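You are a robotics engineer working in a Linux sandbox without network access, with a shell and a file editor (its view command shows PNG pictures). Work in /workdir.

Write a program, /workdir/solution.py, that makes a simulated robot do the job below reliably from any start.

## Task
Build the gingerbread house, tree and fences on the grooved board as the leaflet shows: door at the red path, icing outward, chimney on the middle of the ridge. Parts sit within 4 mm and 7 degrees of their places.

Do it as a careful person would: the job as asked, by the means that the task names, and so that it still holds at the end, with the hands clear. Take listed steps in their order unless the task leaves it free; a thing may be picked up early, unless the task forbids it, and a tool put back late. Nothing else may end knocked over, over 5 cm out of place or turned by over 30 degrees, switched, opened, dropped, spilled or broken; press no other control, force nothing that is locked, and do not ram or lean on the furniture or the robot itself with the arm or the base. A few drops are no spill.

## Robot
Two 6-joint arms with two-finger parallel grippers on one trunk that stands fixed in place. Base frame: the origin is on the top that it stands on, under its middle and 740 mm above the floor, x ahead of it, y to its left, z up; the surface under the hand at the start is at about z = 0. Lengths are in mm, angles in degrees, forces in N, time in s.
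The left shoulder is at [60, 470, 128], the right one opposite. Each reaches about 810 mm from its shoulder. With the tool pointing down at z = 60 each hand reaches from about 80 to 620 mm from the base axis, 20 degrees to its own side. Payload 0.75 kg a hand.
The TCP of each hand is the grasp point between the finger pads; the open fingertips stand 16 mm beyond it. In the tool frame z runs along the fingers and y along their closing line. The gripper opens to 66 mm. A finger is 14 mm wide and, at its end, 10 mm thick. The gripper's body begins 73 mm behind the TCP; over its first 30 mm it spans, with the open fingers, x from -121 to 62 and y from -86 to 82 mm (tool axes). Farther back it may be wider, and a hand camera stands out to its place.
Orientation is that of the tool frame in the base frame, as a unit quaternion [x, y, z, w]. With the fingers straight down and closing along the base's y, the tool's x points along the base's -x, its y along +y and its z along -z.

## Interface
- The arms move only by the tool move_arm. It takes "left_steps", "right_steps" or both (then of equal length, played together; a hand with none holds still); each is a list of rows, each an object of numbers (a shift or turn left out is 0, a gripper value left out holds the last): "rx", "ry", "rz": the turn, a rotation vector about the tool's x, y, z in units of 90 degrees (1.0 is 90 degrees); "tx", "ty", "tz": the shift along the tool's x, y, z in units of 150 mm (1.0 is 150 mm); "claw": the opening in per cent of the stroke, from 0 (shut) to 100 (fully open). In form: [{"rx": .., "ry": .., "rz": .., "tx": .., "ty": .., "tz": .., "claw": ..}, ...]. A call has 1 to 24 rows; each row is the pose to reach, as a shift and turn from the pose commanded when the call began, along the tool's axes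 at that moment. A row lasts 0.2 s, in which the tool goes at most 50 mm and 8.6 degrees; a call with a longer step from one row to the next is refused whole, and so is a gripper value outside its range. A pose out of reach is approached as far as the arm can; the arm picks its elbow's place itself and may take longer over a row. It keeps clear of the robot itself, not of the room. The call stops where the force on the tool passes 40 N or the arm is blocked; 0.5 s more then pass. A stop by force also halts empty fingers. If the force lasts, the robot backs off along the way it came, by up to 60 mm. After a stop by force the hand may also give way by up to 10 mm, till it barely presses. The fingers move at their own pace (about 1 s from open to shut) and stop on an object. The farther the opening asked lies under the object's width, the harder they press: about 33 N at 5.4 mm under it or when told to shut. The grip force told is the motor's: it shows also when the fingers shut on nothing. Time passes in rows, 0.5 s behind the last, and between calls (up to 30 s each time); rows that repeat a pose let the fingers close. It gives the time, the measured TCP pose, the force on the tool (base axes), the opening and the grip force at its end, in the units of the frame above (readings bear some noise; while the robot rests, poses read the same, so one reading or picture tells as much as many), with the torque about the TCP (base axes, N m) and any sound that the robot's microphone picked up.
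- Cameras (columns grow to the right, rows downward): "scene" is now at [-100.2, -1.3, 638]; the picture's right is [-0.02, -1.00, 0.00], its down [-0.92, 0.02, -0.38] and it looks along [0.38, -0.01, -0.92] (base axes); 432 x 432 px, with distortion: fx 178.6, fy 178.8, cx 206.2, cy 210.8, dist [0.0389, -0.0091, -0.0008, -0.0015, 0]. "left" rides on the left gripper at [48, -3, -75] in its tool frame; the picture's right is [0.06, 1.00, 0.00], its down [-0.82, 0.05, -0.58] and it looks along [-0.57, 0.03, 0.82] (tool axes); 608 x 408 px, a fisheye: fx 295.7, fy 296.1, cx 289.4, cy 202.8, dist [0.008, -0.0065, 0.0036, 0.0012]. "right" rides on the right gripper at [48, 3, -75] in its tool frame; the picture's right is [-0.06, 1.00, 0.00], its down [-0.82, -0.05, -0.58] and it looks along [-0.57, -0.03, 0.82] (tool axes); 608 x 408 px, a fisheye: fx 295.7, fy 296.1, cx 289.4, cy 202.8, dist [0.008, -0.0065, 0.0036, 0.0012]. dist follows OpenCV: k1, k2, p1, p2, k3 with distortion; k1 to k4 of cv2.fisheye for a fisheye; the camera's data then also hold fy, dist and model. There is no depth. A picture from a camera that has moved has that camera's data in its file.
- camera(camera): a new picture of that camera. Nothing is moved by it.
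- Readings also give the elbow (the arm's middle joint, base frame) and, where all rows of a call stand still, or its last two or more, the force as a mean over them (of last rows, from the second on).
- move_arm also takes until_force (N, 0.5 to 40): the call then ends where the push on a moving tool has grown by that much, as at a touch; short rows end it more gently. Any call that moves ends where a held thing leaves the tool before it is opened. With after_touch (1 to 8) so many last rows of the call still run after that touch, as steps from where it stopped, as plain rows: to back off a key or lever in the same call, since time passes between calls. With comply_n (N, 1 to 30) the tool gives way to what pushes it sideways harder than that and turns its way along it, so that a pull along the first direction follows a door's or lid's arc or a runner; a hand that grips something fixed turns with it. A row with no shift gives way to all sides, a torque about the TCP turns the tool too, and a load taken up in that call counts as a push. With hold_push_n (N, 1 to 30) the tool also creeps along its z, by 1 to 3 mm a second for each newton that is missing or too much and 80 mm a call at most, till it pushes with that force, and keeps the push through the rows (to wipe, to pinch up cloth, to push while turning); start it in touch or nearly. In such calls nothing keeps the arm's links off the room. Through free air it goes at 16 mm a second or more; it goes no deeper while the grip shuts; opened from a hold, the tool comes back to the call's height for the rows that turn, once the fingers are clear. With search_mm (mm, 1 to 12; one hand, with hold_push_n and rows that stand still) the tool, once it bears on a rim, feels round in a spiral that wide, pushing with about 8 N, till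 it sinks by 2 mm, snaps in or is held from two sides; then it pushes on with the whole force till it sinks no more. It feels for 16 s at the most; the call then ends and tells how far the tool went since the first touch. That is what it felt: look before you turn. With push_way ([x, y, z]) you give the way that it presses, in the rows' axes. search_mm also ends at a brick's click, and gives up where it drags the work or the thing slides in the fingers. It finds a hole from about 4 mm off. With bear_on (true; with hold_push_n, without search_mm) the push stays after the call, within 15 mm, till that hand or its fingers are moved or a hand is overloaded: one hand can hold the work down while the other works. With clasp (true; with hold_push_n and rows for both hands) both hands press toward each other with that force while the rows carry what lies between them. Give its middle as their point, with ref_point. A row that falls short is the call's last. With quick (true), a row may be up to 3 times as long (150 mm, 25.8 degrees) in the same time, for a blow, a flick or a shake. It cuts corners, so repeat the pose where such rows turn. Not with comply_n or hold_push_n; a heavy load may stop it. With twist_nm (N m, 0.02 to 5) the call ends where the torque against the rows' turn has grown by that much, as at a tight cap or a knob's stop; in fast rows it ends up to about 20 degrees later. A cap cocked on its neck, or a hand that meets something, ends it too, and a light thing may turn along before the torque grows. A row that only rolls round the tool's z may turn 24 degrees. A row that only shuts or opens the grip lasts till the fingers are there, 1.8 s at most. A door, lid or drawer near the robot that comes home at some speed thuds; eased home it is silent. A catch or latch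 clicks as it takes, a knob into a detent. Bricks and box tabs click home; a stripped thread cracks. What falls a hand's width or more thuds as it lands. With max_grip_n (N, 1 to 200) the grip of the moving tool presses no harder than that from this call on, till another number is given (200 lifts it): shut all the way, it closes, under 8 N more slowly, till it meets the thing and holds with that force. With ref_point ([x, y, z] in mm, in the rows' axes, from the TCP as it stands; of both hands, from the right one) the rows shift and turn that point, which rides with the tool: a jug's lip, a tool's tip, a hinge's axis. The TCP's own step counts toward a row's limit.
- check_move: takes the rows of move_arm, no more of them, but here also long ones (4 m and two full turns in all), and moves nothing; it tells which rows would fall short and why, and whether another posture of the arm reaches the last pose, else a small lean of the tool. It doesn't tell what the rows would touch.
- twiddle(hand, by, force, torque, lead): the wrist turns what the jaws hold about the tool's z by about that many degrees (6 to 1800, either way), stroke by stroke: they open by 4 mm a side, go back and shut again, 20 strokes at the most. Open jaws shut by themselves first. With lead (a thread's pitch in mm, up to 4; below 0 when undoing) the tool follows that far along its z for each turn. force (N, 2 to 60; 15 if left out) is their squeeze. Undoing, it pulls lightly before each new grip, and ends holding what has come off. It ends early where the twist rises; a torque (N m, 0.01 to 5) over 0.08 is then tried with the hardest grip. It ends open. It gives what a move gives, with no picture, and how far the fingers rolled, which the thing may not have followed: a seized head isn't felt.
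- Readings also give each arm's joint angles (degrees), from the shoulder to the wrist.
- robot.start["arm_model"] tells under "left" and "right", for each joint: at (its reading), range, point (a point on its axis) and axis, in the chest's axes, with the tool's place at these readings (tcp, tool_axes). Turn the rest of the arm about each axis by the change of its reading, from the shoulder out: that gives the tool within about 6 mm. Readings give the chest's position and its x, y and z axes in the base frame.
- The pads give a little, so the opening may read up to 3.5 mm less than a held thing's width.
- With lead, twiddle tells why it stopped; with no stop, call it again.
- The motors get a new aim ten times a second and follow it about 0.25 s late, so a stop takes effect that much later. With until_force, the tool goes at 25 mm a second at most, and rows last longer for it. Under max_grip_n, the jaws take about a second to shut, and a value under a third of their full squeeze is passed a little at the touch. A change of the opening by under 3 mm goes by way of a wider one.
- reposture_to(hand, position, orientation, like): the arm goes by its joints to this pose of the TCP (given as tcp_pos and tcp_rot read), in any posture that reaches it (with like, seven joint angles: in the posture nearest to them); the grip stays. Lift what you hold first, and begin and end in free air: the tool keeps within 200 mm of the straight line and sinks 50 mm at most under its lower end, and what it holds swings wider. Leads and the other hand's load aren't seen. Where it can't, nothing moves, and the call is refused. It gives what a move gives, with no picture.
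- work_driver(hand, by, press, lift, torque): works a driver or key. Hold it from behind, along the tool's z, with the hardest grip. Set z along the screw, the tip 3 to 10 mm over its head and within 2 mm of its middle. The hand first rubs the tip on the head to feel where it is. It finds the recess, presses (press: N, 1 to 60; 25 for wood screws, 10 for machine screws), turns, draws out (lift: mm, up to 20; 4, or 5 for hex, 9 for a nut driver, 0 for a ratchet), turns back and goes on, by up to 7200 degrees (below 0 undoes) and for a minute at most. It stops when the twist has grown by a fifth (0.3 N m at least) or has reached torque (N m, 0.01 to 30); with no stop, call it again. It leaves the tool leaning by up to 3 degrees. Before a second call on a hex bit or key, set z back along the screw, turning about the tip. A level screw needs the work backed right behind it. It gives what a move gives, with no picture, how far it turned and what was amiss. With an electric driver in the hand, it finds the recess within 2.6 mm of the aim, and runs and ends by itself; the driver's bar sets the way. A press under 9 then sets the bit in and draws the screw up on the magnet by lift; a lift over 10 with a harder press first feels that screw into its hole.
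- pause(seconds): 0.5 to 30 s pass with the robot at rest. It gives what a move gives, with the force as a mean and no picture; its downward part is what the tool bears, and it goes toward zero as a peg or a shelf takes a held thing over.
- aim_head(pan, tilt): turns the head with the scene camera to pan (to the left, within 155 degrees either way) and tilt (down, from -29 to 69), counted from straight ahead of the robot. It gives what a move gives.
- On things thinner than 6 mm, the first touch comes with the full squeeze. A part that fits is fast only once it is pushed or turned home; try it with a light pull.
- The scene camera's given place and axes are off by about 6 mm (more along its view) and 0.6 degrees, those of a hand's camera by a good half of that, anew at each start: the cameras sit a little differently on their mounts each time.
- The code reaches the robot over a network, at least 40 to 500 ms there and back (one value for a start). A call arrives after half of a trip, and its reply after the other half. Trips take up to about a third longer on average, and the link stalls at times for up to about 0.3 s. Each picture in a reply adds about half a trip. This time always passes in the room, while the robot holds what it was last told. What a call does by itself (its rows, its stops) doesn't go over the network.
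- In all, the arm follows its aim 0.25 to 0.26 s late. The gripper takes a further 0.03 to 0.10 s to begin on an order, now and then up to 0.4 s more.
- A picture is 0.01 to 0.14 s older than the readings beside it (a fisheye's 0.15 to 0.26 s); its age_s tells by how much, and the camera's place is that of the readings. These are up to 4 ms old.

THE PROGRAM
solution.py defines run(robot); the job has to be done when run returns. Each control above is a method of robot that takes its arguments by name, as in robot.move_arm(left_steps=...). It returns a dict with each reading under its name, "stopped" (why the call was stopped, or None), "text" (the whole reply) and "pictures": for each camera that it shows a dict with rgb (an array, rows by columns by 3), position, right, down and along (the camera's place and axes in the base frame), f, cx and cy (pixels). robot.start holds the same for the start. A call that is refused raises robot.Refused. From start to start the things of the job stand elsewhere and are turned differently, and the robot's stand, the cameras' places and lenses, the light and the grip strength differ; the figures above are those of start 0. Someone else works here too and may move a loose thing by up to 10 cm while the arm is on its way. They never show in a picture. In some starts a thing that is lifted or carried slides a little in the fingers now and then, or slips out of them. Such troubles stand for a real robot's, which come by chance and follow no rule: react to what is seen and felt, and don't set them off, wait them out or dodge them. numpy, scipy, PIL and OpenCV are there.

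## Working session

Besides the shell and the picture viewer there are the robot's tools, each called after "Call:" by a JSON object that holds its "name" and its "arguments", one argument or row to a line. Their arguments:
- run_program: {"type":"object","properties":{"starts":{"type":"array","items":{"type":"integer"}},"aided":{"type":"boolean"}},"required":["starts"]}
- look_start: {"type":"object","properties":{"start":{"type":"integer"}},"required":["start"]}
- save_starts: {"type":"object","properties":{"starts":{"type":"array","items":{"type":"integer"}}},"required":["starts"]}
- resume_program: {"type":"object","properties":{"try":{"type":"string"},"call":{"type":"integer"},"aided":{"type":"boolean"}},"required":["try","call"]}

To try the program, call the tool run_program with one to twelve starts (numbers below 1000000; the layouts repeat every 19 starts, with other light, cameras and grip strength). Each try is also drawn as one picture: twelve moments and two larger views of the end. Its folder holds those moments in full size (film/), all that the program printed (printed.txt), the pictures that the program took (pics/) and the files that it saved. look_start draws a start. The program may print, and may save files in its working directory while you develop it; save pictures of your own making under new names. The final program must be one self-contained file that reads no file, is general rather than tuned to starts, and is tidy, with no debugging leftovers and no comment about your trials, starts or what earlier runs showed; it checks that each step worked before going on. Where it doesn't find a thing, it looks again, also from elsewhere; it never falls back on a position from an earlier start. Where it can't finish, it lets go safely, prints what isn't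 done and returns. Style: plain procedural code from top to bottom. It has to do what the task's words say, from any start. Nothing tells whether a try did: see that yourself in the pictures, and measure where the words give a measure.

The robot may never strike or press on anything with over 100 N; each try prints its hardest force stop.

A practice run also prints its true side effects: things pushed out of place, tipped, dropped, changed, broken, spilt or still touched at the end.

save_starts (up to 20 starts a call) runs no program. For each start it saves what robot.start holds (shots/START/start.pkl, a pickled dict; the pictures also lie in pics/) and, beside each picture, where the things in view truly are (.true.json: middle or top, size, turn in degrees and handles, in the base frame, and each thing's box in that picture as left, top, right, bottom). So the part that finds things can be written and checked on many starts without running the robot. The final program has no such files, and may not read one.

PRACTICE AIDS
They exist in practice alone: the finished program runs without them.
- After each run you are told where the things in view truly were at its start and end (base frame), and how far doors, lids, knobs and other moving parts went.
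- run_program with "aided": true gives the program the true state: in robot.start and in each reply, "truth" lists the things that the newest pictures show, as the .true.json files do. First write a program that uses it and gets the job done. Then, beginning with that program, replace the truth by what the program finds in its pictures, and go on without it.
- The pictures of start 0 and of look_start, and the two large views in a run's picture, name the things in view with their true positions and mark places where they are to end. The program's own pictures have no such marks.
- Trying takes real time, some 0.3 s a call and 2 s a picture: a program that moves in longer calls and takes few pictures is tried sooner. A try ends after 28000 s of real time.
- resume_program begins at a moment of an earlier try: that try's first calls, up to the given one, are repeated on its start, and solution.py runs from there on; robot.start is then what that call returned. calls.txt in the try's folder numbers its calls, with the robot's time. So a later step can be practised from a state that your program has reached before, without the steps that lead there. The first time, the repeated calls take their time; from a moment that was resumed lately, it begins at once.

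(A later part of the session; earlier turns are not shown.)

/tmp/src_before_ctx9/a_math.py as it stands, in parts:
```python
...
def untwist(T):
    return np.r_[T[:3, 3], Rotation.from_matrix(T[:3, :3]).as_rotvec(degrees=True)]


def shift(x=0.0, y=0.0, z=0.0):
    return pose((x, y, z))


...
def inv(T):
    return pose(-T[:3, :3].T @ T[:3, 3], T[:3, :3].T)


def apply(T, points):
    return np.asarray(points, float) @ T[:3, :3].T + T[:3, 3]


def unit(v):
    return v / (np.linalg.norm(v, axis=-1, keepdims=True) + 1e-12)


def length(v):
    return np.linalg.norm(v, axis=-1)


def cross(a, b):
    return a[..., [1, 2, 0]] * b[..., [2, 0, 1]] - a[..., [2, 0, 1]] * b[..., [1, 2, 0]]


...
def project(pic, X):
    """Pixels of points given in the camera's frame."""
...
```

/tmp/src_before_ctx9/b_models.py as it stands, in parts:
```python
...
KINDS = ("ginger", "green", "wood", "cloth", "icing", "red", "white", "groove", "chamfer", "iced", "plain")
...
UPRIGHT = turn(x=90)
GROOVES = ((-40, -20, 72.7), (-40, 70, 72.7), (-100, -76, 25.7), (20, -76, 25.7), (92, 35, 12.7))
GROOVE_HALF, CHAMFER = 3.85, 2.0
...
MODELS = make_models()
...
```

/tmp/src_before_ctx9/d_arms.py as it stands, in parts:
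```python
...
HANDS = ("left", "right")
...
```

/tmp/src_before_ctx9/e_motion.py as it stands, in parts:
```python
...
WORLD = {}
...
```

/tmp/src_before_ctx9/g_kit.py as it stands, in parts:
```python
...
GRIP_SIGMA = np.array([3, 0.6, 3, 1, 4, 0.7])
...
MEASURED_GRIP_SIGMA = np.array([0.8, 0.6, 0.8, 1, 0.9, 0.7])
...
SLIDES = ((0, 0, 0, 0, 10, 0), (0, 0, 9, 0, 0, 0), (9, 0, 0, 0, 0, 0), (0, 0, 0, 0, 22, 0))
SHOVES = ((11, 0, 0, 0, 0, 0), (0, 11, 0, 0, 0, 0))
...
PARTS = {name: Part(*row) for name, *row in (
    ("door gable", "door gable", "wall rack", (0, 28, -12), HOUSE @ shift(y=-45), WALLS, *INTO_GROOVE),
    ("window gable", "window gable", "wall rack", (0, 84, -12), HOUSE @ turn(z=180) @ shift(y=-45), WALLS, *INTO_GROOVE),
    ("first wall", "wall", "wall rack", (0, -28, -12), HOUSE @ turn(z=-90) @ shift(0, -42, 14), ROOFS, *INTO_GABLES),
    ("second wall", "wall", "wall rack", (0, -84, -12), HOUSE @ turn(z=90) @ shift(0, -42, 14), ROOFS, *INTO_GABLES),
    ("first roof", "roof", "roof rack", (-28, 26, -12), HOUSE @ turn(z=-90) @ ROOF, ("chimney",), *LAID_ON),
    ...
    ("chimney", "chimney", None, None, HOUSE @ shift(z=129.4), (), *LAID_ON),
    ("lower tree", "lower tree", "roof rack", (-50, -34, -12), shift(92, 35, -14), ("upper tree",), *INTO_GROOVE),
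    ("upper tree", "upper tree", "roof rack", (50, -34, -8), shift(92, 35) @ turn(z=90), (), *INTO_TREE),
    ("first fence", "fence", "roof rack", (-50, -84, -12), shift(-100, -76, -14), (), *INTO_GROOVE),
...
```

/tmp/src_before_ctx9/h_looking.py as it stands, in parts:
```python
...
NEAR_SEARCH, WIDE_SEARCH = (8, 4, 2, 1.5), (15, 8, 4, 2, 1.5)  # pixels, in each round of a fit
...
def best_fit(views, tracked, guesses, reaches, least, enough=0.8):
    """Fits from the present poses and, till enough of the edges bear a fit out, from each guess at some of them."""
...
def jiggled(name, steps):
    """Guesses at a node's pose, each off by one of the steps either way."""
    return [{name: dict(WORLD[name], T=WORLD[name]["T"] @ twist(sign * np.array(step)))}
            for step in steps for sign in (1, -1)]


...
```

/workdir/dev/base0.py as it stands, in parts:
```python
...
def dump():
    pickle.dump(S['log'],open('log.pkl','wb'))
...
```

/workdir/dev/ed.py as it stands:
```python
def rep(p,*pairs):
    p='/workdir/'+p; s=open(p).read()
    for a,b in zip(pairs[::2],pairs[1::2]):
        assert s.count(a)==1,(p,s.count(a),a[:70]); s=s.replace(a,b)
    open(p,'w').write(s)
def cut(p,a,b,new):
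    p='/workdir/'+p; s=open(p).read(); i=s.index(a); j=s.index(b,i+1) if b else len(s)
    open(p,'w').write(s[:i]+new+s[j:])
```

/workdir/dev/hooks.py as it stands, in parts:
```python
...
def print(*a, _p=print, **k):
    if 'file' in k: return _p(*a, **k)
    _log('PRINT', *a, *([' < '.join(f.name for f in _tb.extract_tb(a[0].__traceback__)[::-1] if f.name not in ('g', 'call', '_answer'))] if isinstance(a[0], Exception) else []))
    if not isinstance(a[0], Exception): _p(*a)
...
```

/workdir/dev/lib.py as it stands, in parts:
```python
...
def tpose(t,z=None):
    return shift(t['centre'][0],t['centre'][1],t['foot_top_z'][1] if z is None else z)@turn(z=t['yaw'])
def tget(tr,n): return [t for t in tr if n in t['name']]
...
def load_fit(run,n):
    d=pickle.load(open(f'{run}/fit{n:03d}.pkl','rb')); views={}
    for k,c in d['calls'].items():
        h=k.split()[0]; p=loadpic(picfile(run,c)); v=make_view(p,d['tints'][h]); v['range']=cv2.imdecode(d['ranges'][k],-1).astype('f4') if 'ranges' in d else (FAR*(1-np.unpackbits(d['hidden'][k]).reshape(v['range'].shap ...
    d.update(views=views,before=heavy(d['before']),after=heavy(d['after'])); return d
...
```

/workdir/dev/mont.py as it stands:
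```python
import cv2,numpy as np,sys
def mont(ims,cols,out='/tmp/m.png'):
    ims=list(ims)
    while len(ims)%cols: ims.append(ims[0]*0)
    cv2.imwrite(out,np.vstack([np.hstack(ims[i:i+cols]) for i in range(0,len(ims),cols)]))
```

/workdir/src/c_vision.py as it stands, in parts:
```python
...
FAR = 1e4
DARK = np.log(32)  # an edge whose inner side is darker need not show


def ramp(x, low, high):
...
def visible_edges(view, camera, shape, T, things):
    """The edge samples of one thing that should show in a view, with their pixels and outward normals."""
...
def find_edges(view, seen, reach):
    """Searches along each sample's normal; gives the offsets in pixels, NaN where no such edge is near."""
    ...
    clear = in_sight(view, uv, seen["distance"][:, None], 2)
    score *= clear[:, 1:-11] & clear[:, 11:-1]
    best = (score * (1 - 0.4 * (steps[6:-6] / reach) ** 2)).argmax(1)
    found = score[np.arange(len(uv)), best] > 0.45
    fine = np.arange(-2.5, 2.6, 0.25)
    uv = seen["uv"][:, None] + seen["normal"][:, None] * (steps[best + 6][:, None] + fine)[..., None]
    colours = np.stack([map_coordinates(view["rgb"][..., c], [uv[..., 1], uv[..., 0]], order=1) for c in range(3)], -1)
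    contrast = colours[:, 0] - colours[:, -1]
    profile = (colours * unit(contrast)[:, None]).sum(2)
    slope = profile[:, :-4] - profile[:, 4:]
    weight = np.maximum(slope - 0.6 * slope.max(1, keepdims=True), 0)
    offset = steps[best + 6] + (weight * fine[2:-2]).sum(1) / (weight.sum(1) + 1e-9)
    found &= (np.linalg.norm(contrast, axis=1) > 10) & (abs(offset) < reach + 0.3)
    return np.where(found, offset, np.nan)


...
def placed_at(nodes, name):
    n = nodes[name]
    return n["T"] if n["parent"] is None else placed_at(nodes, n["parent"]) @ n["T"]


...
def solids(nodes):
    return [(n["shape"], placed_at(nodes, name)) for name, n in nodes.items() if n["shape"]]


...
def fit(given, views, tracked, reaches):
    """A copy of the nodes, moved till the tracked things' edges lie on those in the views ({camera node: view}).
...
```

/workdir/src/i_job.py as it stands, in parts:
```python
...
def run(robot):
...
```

```bash
cd /workdir && cat > /tmp/e5.py <<'EOF'
exec(open('dev/ed.py').read())
rep('src/c_vision.py',
'''    profile = (colours * unit(contrast)[:, None]).sum(2)
''',
'''    colours **= np.where(kind == KINDS.index("groove"), 1, GAMMA)[:, None, None]
    profile = (colours * unit(colours[:, :1] - colours[:, -1:])).sum(2)
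''',
'''DARK = np.log(32)  # an edge whose inner side is darker need not show
''',
'''DARK = np.log(32)  # an edge whose inner side is darker need not show
GAMMA = 2.2  # a lens blurs the light itself, not the pixels' values
''')
EOF
python3 /tmp/e5.py; cat > /tmp/t13.py <<'EOF'
exec(open('/workdir/dev/lib.py').read())
R={}
for r in sorted(glob.glob('runs/027*')+glob.glob('runs/026*')):
  for n in range(1,14):
    d=load_fit(r,n)
    if d['tracked']!=['board']: continue
    N=fit(d['after'],d['views'],['board'],(2,1.5))
    for c,v in d['views'].items():
      se=visible_edges(v,placed_at(N,c),N['board']['shape'],placed_at(N,'board'),solids(N)); o=find_edges(v,se,2)
      T=inv(placed_at(N,c))@placed_at(N,'board'); E=MODELS['board']['edges']
      for P,k,nm,uv,oo in zip(se['P'],se['kind'],se['normal'],se['uv'],o):
        if np.isnan(oo): continue
        e=E[np.argmin(length(E[:,:3]-P))]; ax=0 if abs(e[3])<.5 else 1
        s=(project(v['pic'],apply(T,P+np.eye(3)[ax]))-uv)@nm
        if abs(s)>0.7:
          g=np.argmin([abs(P[1]-y)*3+abs(P[0]-x) for x,y,_ in GROOVES]) if KINDS[k] in('groove','chamfer') else -1
          R.setdefault((KINDS[k],int(g),'xy'[ax],round(float(P[ax]),1)),[]).append(oo/s)
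for k in sorted(R): print(k,len(R[k]),'%+.2f sd %.2f'%(np.median(R[k]),np.std(R[k])))
EOF
python3 /tmp/t13.py
```

```text
('groove', 0, 'x', -112.7) 130 -0.09 sd 0.52
('groove', 0, 'x', 32.7) 180 +0.32 sd 0.64
('groove', 0, 'y', -23.9) 6219 -0.57 sd 0.66
('groove', 0, 'y', -16.1) 6536 +0.12 sd 0.51
('groove', 1, 'x', -112.7) 120 -0.03 sd 0.52
('groove', 1, 'x', 32.7) 162 +0.34 sd 0.66
('groove', 1, 'y', 66.2) 5027 -0.44 sd 0.46
('groove', 1, 'y', 73.8) 4925 +0.17 sd 0.65
('groove', 2, 'x', -125.7) 126 -0.08 sd 0.60
('groove', 2, 'x', -74.3) 149 +0.17 sd 0.47
('groove', 2, 'y', -79.8) 1665 -0.79 sd 0.71
('groove', 2, 'y', -72.2) 1788 +0.12 sd 0.44
('groove', 3, 'x', -5.7) 166 +0.02 sd 0.61
('groove', 3, 'x', 45.7) 145 +0.29 sd 0.68
('groove', 3, 'y', -79.8) 1949 -0.64 sd 0.67
('groove', 3, 'y', -72.2) 2089 +0.10 sd 0.41
('groove', 4, 'x', 79.3) 144 +0.97 sd 0.41
('groove', 4, 'x', 104.7) 134 +1.15 sd 0.47
('groove', 4, 'y', 31.1) 712 -0.58 sd 0.60
('groove', 4, 'y', 38.9) 723 +0.14 sd 0.70
('red', -1, 'x', -55.0) 2985 -0.12 sd 0.13
('red', -1, 'x', -25.0) 3071 +0.07 sd 0.13
('red', -1, 'y', -99.0) 1054 +0.09 sd 0.62
('red', -1, 'y', -27.0) 1391 -0.09 sd 0.32
('white', -1, 'x', -140.0) 5055 +0.02 sd 0.12
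('white', -1, 'x', 140.0) 4499 +0.01 sd 0.13
('white', -1, 'y', -100.0) 7489 +0.06 sd 0.16
('white', -1, 'y', 100.0) 7328 -0.03 sd 0.11
```

```bash
cd /workdir && cat > /tmp/t14.py <<'EOF'
exec(open('/workdir/dev/lib.py').read())
H=[h for h in pickle.load(open('runs/027_start138/truths.pkl','rb')) if h[1]]
B=None
for c,tr in H:
    b=tget(tr,'grooved'); B=tpose(b[0]) if b else B
    if 436<=c<=466:
        print(c,[(t['name'][:5],apply(inv(B),t['centre']).round(1).tolist(),t['yaw'],t['tilt'],t['foot_top_z']) for t in tget(tr,'half of')])
EOF
python3 /tmp/t14.py; sed -n '/^44[5-9] \|^45[0-9] \|^46[0-3] /p' runs/027_start138/calls.txt | tr '\n' ';'
```

```text
436 [('lower', [92.8, 34.6, 21.0], -94.0, 0, [6.0, 76.0]), ('upper', [142.0, 62.1, 141.0], 87.0, 30, [109.0, 214.0])]
437 [('lower', [92.8, 34.6, 21.0], -94.0, 0, [6.0, 76.0]), ('upper', [91.8, 34.5, 200.0], 176.0, 0, [177.0, 263.0])]
438 [('lower', [92.8, 34.6, 21.0], -94.0, 0, [6.0, 76.0]), ('upper', [91.8, 34.5, 201.0], 176.0, 0, [178.0, 264.0])]
439 [('lower', [92.8, 34.6, 21.0], -94.0, 0, [6.0, 76.0]), ('upper', [90.8, 34.4, 201.0], 176.0, 0, [178.0, 264.0])]
440 [('lower', [92.8, 34.6, 21.0], -94.0, 0, [6.0, 76.0]), ('upper', [90.8, 34.4, 201.0], 176.0, 0, [178.0, 264.0])]
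441 [('lower', [92.8, 34.6, 21.0], -94.0, 0, [6.0, 76.0]), ('upper', [90.8, 34.4, 201.0], 176.0, 0, [178.0, 264.0])]
442 [('lower', [92.8, 34.6, 21.0], -94.0, 0, [6.0, 76.0]), ('upper', [93.7, 35.6, 120.0], 176.0, 1, [96.0, 183.0])]
443 [('lower', [92.8, 34.6, 21.0], -94.0, 0, [6.0, 76.0]), ('upper', [93.7, 35.6, 120.0], 176.0, 1, [96.0, 183.0])]
444 [('lower', [92.8, 34.6, 21.0], -94.0, 0, [6.0, 76.0]), ('upper', [93.7, 35.6, 120.0], 176.0, 1, [96.0, 183.0])]
445 [('lower', [92.8, 34.6, 21.0], -94.0, 0, [6.0, 76.0]), ('upper', [93.7, 36.6, 104.0], 176.0, 3, [79.0, 168.0])]
446 [('lower', [92.8, 34.6, 21.0], -94.0, 0, [6.0, 76.0]), ('upper', [93.7, 36.6, 104.0], 176.0, 3, [79.0, 168.0])]
447 [('lower', [92.8, 34.6, 21.0], -94.0, 0, [6.0, 76.0]), ('upper', [93.7, 36.6, 104.0], 176.0, 3, [79.0, 168.0])]
448 [('lower', [92.8, 34.6, 21.0], -94.0, 0, [6.0, 76.0]), ('upper', [92.7, 35.6, 104.0], 176.0, 3, [79.0, 168.0])]
449 [('lower', [92.8, 34.6, 21.0], -94.0, 0, [6.0, 76.0]), ('upper', [92.7, 35.6, 97.0], 176.0, 3, [73.0, 162.0])]
450 [('lower', [92.8, 34.6, 21.0], -94.0, 0, [6.0, 76.0]), ('upper', [92.7, 35.6, 91.0], 176.0, 2, [67.0, 155.0])]
451 [('lower', [92.8, 34.6, 21.0], -94.0, 0, [6.0, 76.0]), ('upper', [91.7, 36.5, 84.0], 176.0, 2, [60.0, 149.0])]
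452 [('lower', [92.8, 34.6, 21.0], -94.0, 0, [6.0, 76.0]), ('upper', [92.7, 36.6, 77.0], 176.0, 2, [53.0, 142.0])]
453 [('lower', [92.9, 33.6, 21.0], -94.0, 1, [6.0, 76.0]), ('upper', [91.7, 36.5, 73.0], 176.0, 2, [49.0, 137.0])]
454 [('lower', [92.8, 34.6, 21.0], -94.0, 1, [6.0, 76.0]), ('upper', [91.7, 36.5, 73.0], 176.0, 2, [49.0, 137.0])]
455 [('lower', [92.8, 34.6, 21.0], -94.0, 1, [6.0, 76.0]), ('upper', [92.5, 38.5, 73.0], 177.0, 0, [50.0, 136.0])]
456 [('lower', [92.9, 33.6, 21.0], -94.0, 1, [6.0, 76.0]), ('upper', [92.5, 38.5, 73.0], 176.0, 1, [49.0, 136.0])]
457 [('lower', [93.0, 32.6, 21.0], -94.0, 3, [6.0, 76.0]), ('upper', [91.5, 38.5, 72.0], 177.0, 2, [48.0, 137.0])]
458 [('lower', [93.0, 32.6, 21.0], -94.0, 3, [6.0, 76.0]), ('upper', [92.6, 37.6, 72.0], 176.0, 2, [48.0, 137.0])]
459 [('lower', [93.0, 32.6, 21.0], -94.0, 3, [6.0, 76.0]), ('upper', [92.6, 37.6, 72.0], 176.0, 2, [48.0, 137.0])]
460 [('lower', [93.0, 32.6, 21.0], -94.0, 3, [6.0, 76.0]), ('upper', [92.6, 37.6, 72.0], 176.0, 2, [48.0, 137.0])]
461 [('lower', [91.9, 33.5, 21.0], -94.0, 2, [6.0, 77.0]), ('upper', [91.5, 38.5, 73.0], 176.0, 3, [48.0, 137.0])]
462 [('lower', [92.7, 35.6, 21.0], -94.0, 1, [6.0, 76.0]), ('upper', [69.5, 167.3, -11.0], 51.0, 88, [0.0, 17.0])]
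463 [('lower', [92.8, 34.6, 21.0], -94.0, 0, [6.0, 76.0]), ('upper', [69.7, 164.3, -16.0], 50.0, 90, [0.0, 7.0])]
464 [('lower', [92.8, 34.6, 21.0], -94.0, 0, [6.0, 76.0]), ('upper', [69.7, 164.3, -16.0], 50.0, 90, [0.0, 7.0])]
465 [('lower', [92.8, 34.6, 21.0], -94.0, 0, [6.0, 76.0]), ('upper', [69.7, 164.3, -16.0], 50.0, 90, [0.0, 7.0])]
466 [('lower', [92.8, 34.6, 21.0], -94.0, 0, [6.0, 76.0]), ('upper', [69.7, 164.3, -16.0], 50.0, 90, [0.0, 7.0])]
445 1035.6 s move_arm;446 1035.8 s camera;447 1036.3 s camera;448 1038.6 s move_arm;449 1039.9 s move_arm;450 1041.3 s move_arm;451 1043.2 s move_arm;452 1045.2 s move_arm;453 1047.2 s move_arm;454 1049.2 s move_arm;455 1052.5 s move_arm;456 1054.5 s move_arm;457 1057.9 s move_arm;458 1059.8 s move_arm;459 1060.1 s camera;460 1060.5 s camera;461 1072.5 s move_arm;462 1073.6 s move_arm;463 1076.2 s move_arm;
```

```bash
cd /workdir && python3 - <<'EOF'
import glob,re
for r in sorted(glob.glob('runs/02[467]*')):
    L=open(r+'/log.txt').read().split('\n'); out=[]
    for i,l in enumerate(L):
        m=re.search(r'watch_place (\w+) (.*) -> (\d)',l)
        if m:
            j=i-1
            while 'viewpoints' not in L[j]: j-=1
            e=re.findall(r'\(([\d.]+),',L[j]); two='viewpoints' in L[j-1]
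            out.append('%s %s%s'%(''.join(w[:2] for w in m[2].split()),e[0] if e and m[3]=='2' else 'NONE','*'*two))
    print(r[5:8],r[14:],' '.join(out))
EOF
```

```text
024 102 doga 1.06 wiga 1.08 fiwa 3.8 sewa 1.77* firo 1.55* sero 1.69 ch 9.54 lotr 2.49* uptr 1.74 fife 2.9 sefe NONE*
024 104 doga 0.96* wiga 0.97 fiwa 2.42 sewa 2.3* firo 1.74 sero 1.71 ch 2.63 lotr 2.44* uptr 2.17 fife 2.06 sefe NONE*
024 105 doga 0.92* wiga 1.06* fiwa 3.87 sewa 2.85* firo 1.68* sero 2.35 ch 1.68 lotr 1.81* uptr 2.69 fife 5.27* sefe 4.95*
024 107 doga 0.9* wiga 0.96 fiwa 2.08 sewa 22.34 firo 1.94 sero 5.02* ch 2.59 lotr 2.34 uptr 2.56 fife 2.09* sefe NONE*
024 109 doga 0.84 wiga 1.3 fiwa 1.88* fiwa 2.74 sewa 2.25 firo 1.63* sero 3.59 ch 2.94 lotr NONE* uptr 1.9 fife 5.73* sefe 2.67
024 110 doga 0.95* wiga 1.02* fiwa 4.38 sewa 1.55* firo 1.88 sero 2.02* ch 3.22 lotr 1.63* uptr 2.58 fife 2.41* sefe NONE*
024 111 doga 1.16 wiga 1.04 fiwa 2.74 sewa 4.26* sewa 4.71* sewa 4.81* sewa 4.81* firo 1.97 sero 1.63* ch 3.14 lotr 2.3 uptr 2.19 fife 2.38 sefe NONE*
024 113 doga 1.05 wiga 1.68 fiwa 2.26*
026 113 doga 1.18* wiga 1.67 fiwa 2.26 sewa NONE* firo 4.56 sero 2.34 ch 2.75* lotr 1.71* uptr NONE* fife 2.63* sefe 2.11
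026 115 doga 1.04 wiga 1.28 fiwa 2.01 sewa 1.41 firo 3.3 sero 2.03 sero 1.47 ch 1.84 lotr 1.68* uptr NONE* fife 2.94 sefe 2.22
026 117 doga 1.0 wiga 1.14 fiwa 4.26 sewa 1.91* firo 1.83 sero 5.46* ch 3.8 lotr 2.15 uptr 2.13 fife NONE* sefe NONE*
026 118 doga 1.02* wiga 3.29 fiwa 5.51* sewa NONE* firo 1.85 sero 1.52* ch 1.84 lotr NONE* uptr 5.15 fife 3.16* sefe NONE*
026 120 doga 1.01 wiga 1.4
026 121 doga 0.96 wiga 1.04
026 125 doga 1.06* wiga 0.95* fiwa 1.84* fiwa 6.66 sewa 2.17* firo 1.53* sero 1.67 ch 2.59 lotr 2.04* uptr 1.73 fife NONE* sefe NONE*
026 126 doga 1.07* doga 0.9 wiga 1.0 fiwa 2.23* sewa 2.29 firo 2.08 sero NONE* ch 2.71 lotr 2.3 uptr 1.8 fife 2.09* sefe 3.77*
027 120 doga 1.02 wiga 1.4 fiwa 2.01 sewa 2.12* firo 3.19 sero 1.85 ch 2.87 lotr 1.75* uptr NONE* fife 3.02* sefe 2.61
027 121 doga 0.96 wiga 1.36 fiwa 2.08 sewa 1.84* firo 1.58* sero 1.8 ch 2.74 lotr 2.01* uptr 1.5 fife 3.16 sefe NONE*
027 134 doga 1.03 wiga 2.1 fiwa 2.07 sewa 1.88* firo 3.49 sero 2.15 ch 1.93 lotr NONE* lotr 1.8 lotr 1.84 uptr NONE* fife 2.29 sefe 2.15
027 136 doga 1.11 wiga 1.15 fiwa 1.9 sewa 1.88 firo 1.59 sero 22.62 ch 3.68 lotr 1.8 lotr 1.83 uptr 2.16 fife 2.12* sefe NONE*
027 138 doga 1.11 wiga 1.07 fiwa 1.91 sewa 1.89* firo 1.8 sero 4.62* ch 2.83 lotr 2.14 uptr 5.06
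027 145 doga 0.96* wiga 0.98 fiwa 2.21 sewa 22.32 firo 2.07 sero NONE* ch 2.49 lotr 2.26 uptr 3.06 fife 2.09* sefe NONE*
027 149 doga 1.18* wiga 1.05 fiwa 3.74 sewa 5.21* sewa 1.89* firo 2.25 sero 1.69* ch 2.98 lotr 2.24 uptr 2.44 fife 2.38 sefe 5.21*
027 151 doga 1.04* wiga 1.78 fiwa 2.29 sewa NONE* firo 3.52 sero 2.17 ch 2.96 lotr 1.93* uptr NONE* fife 21.47* sefe 1.91*
```

```bash
cd /workdir && cat > /tmp/e6.py <<'EOF'
exec(open('dev/ed.py').read())
rep('src/b_models.py','(92, 35, 12.7)','(93, 35, 12.7)')
rep('src/g_kit.py','shift(92, 35, -14)','shift(93, 35, -14)','shift(92, 35) @','shift(93, 35) @')
EOF
python3 /tmp/e6.py; cat > dev/bench.py <<'EOF'
# bench.py out.pkl variants run...: replays the fits of each first line-up and compares the held part with the truth
exec(open('/workdir/dev/lib.py').read())
import re
KEY={'door gable':'door','window gable':'window','wall':'side wall','roof':'roof panel','chimney':'chimney','lower tree':'lower','upper tree':'upper','fence':'fence'}
def episodes(r):
    cur=None; err=None
    for l in open(r+'/log.txt'):
        if 'viewpoints' in l: e=re.findall(r'\(([\d.]+),',l); err=float(e[0]) if e else 99
        m=re.search(r'\] watch_place|  watch_place (\w+) (.*) -> (\d)',l)
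        if m and m[2]: cur=dict(name=m[2],err=err if m[3]=='2' else 99,fits=[])
        m=re.search(r'fit#(\d+)',l)
        if m and cur: cur['fits'].append(int(m[1]))
        if cur and ('sink' in l or 'TROUBLE' in l):
            if len(cur['fits'])>2: yield cur
            cur=None
def error(N,name,tr,B):
    at=inv(placed_at(N,'board'))@placed_at(N,name); mid=apply(at,N[name]['shape']['box'].mean(0))
    c=[apply(inv(B),t['centre']) for t in tget(tr,KEY[PARTS[name].model])]
    if not c: return None
    e=mid-min(c,key=lambda p:length(p-mid)); g=PARTS[name].goal
    x=g[:3,0]; return np.array([e@x,e@np.cross((0,0,1),x),e[2]]) if length(e)<25 else None
exec(open(sys.argv[2]).read())
res=[]
for r in sorted(sum((glob.glob(f'runs/{a}*') for a in sys.argv[3:]),[])):
    H=[h for h in pickle.load(open(r+'/truths.pkl','rb')) if h[1]]
    for ep in episodes(r):
        name=ep['name']
        if 'roof' in name or ep['err']<LOW: continue
        D=[load_fit(r,n) for n in ep['fits']]; c=max(D[-1]['calls'].values())
        B=tpose([b for k,tr in H if k<=c for b in tget(tr,'grooved')][-1]); out={}
        out['run']=(error(D[-1]['after'],name,D[-1]['truth'],B),)
        for v,f in VARIANTS.items():
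            grip_=dict(D[0]['before']['grip']); log=[]
            for i,d in enumerate(D):
                WORLD.clear(); WORLD.update({k:dict(n) for k,n in d['before'].items()}); WORLD['grip']=dict(grip_)
                try: WORLD.update(f(i,d['views'],d['tracked']))
                except Unseen: log.append('U')
                grip_=WORLD['grip']; log.append('%d/%d'%(WORLD[name].get('matched',0),WORLD[name].get('shown',0)))
            out[v]=(error(WORLD,name,D[-1]['truth'],B),untwist(inv(D[0]['before']['grip']['T'])@grip_['T']),log)
        res.append((r[5:8]+'_'+r[14:],name,ep['err'],ep['fits'],out))
pickle.dump(res,open(sys.argv[1],'wb'))
EOF
cat > /tmp/v1.py <<'EOF'
LOW=2.8
def guesses(views):
    hands=[v.split()[0] for v in views]; other=HANDS[hands[0]=='left']
    return [{}]+jiggled('grip',SLIDES)+jiggled('board spot',SHOVES)
def now(i,views,tracked):
    if i==2: WORLD['grip']['sigma']=MEASURED_GRIP_SIGMA
    return best_fit(views,tracked,guesses(views),NEAR_SEARCH,0,0.8)
def narrow(i,views,tracked):
    WORLD['grip']['sigma']=MEASURED_GRIP_SIGMA
    return best_fit(views,tracked,guesses(views),NEAR_SEARCH,0,0.8)
def mixture(i,views,tracked):
    WORLD['grip']['sigma']=MEASURED_GRIP_SIGMA
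    G=placed_at(WORLD,'grip'); down=G[2,:3]*-1*(1,0,1)
    gs=[{'grip':dict(WORLD['grip'],T=WORLD['grip']['T']@shift(*down*s),sigma=GRIP_SIGMA)} for s in (0,5,10)]
    return best_fit(views,tracked,gs if i<2 else [],NEAR_SEARCH,0,np.inf)
VARIANTS=dict(now=now,narrow=narrow,mixture=mixture)
EOF
cat > dev/benchshow.py <<'EOF'
import pickle,sys,numpy as np
np.set_printoptions(precision=1,suppress=True)
R=sum((pickle.load(open(f,'rb')) for f in sys.argv[2:]),[]); R=[r for r in R if r[4]['run'][0] is not None]
for r,n,e,f,o in R:
    if max(abs(v[0]).max() for v in o.values() if v[0] is not None)>float(sys.argv[1]): print(r,''.join(w[:2] for w in n.split()),e,f[0],' | '.join('%s %s %s'%(k[:3],v[0],v[2][-1] if len(v)>1 else '') for k,v in o.items()))
for k in R[0][4]:
    E=np.array([r[4][k][0] for r in R if r[4][k][0] is not None]); print(k,len(E),'rms',np.sqrt((E**2).mean(0)).round(2).tolist(),'med',np.median(abs(E),0).round(2).tolist(),'>2:',(abs(E)>2).sum(0))
EOF
(python3 dev/bench.py /tmp/r1.pkl /tmp/v1.py 027 026_start11 > /tmp/a.txt 2>&1 & python3 dev/bench.py /tmp/r2.pkl /tmp/v1.py 024 026_start12 > /tmp/b.txt 2>&1; wait); cat /tmp/a.txt /tmp/b.txt; python3 dev/benchshow.py 2 /tmp/r1.pkl /tmp/r2.pkl
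```

```text
026_113 sewa 99 41 run [ 0.2 -0.1  1.9]  | now [ 0.2 -0.3  2.9] 24/25 | nar [-0.1 -0.2  6.8] 13/26 | mix [ 0.2 -0.3  3.3] 24/25
026_115 uptr 99 119 run [ 1.5  0.4 -2. ]  | now [ 1.3  0.3 -1.3] 17/18 | nar [ 1.2  0.4 -1.2] 17/18 | mix [ 1.2  0.4 -1.2] 17/18
027_120 uptr 99 88 run [ 0.8 -0.1 -2.5]  | now [ 0.7  0.  -1.5] 16/19 | nar [ 0.7 -0.  -1.2] 17/19 | mix [ 0.7 -0.  -1.2] 17/19
027_134 lotr 99 82 run [1.3 1.2 6.9]  | now [1.  1.1 8.1] 21/31 | nar [0.2 1.3 7.9] 20/31 | mix [0.8 1.1 8.8] 22/31
027_134 uptr 99 108 run [ 1.8  0.1 -2.9]  | now [ 1.6 -0.  -1.9] 12/16 | nar [ 4.2 -0.2 -7.5] 10/21 | mix [ 1.6 -0.  -1.9] 12/16
027_145 sewa 22.32 47 run [ 0.8  0.7 -2.4]  | now [ 0.7  0.6 -1.8] 27/27 | nar [ 0.9  0.7 -2. ] 25/28 | mix [ 0.9  0.7 -2. ] 25/28
027_151 uptr 99 77 run [ 1.5  0.9 -3.4]  | now [ 1.4  0.9 -2.7] 19/20 | nar [ 1.2  0.7 -1.9] 19/20 | mix [ 1.2  0.7 -1.9] 19/20
024_105 sefe 4.95 92 run [-1.4 -0.3 -1. ]  | now [-0.8 -0.5 -0.5] 30/36 | nar [ 0.  -0.4  2.9] 27/34 | mix [-0.8 -0.4 -0.4] 29/36
024_107 sefe 99 99 run [ 1.1 -0.4 -1.2]  | now [ 2.1 -0.5  0.9] 12/14 | nar [ 1.7 -0.4 -0.7] 17/19 | mix [ 1.7 -0.4 -0.7] 17/19
024_110 sefe 99 90 run [-0.8 -0.3  1.4]  | now [-0.9 -0.2  1.5] 11/15 | nar [-0.6 -0.4  2.7] 8/12 | mix [-0.6 -0.4  2.7] 8/12
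026_125 sefe 99 101 run [ 0.8  0.1 -0.8]  | now [0.3 0.1 0.5] 15/21 | nar [0.9 0.2 2.6] 13/20 | mix [0.8 0.  0.1] 19/23
run 60 rms [0.93, 0.63, 1.52] med [0.78, 0.44, 0.95] >2: [0 0 6]
now 60 rms [0.83, 0.58, 1.45] med [0.6, 0.47, 0.6] >2: [1 0 3]
narrow 60 rms [0.92, 0.58, 1.91] med [0.61, 0.41, 0.62] >2: [1 0 6]
mixture 60 rms [0.82, 0.57, 1.5] med [0.64, 0.43, 0.56] >2: [0 0 3]
```

```bash
cd /workdir && python3 - <<'EOF'
import pickle,numpy as np,re,glob
np.set_printoptions(precision=1,suppress=True,linewidth=200)
R=sum((pickle.load(open(f,'rb')) for f in ('/tmp/r1.pkl','/tmp/r2.pkl')),[])
for k in ('now','mixture'):
    G=np.array([r[4][k][1] for r in R]); print(k,'median',np.median(abs(G),0),'p90',np.percentile(abs(G),90,0),'max',abs(G).max(0))
print([ (r[0],r[1],r[4]['now'][1][4].round(1).item(),r[4]['mixture'][1][4].round(1).item()) for r in R if abs(r[4]['now'][1][4])>1.5])
G=[]
for r in sorted(glob.glob('runs/02[467]*')):
    L=open(r+'/log.txt').read().split('\n')
    for i,l in enumerate(L):
        m=re.search(r'watch_place (\w+) (.*) -> 2',l)
        if m and 'roof' not in m[2]:
            j=i-1
            while 'viewpoints' not in L[j]: j-=1
            e=re.findall(r'\(([\d.]+),',L[j])
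            if e and float(e[0])<2.4:
                g=[re.search(r'grip\[(.*?)\]',x) for x in L[i+1:i+3]]
                G.append(sum(np.array(x[1].split(),float) for x in g if x)+np.zeros(6))
G=np.array(G); print(len(G),'watched: median',np.median(abs(G),0),'p90',np.percentile(abs(G),90,0)); print(G[(length:=np.linalg.norm(G[:,:3],axis=1))>3.5]); print(np.sort(abs(G[:,4]))[-8:])
EOF
```

```text
now median [0.4 0.2 0.8 0.2 0.5 0.2] p90 [1.2 0.5 2.  0.5 1.6 0.5] max [2.9 0.7 4.6 0.9 4.6 0.7]
mixture median [0.4 0.2 0.5 0.2 0.3 0.2] p90 [1.  0.5 2.2 0.6 1.3 0.5] max [2.7 0.7 4.5 0.9 4.5 0.7]
[('026_113', 'second wall', -3.6, -3.6), ('027_134', 'upper tree', -4.0, -3.9), ('027_138', 'upper tree', -2.4, -0.4), ('027_145', 'upper tree', -4.6, -4.5), ('024_107', 'second wall', 2.6, 1.3), ('024_110', 'second fence', 1.6, 0.3), ('026_125', 'second fence', -2.2, -1.4)]
120 watched: median [0.6 0.3 1.  0.3 0.3 0.3] p90 [1.5 0.6 3.4 0.7 1.1 0.6]
[[ 0.4  0.1  5.2 -0.6  0.6 -0.3]
 [-3.9  0.6  1.9  0.4  0.2 -0.9]
 [-2.9 -0.4 10.2 -0.3  6.6  0.6]
 [-1.4 -0.5 -3.7  0.3  0.2 -0.1]
 [ 1.3  0.5 13.3  0.6 -0.3 -0.2]
 [-0.7  0.4  5.2  0.4  0.4 -0.1]
 [-0.2  1.   9.9  0.4  0.3  0.3]
 [ 2.9  0.3  2.3  0.6 -0.8  0.4]
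 [ 2.4  0.3 -2.7  0.8 -1.2 -0.6]
 [ 1.9  0.  -5.3  0.6  1.   1. ]
 [ 2.2  0.1  8.5  0.  -0.6 -0.1]
 [ 0.5  0.1  5.9 -0.4 -1.6  0.9]
 [ 0.9  0.3  3.9  0.1  0.  -0.3]
 [ 1.8  0.4  6.1 -0.7  0.6  0.6]
 [ 0.4  0.3  3.6 -0.2  0.7  0.3]]
[1.5 1.6 1.9 1.9 2.2 3.1 3.4 6.6]
```

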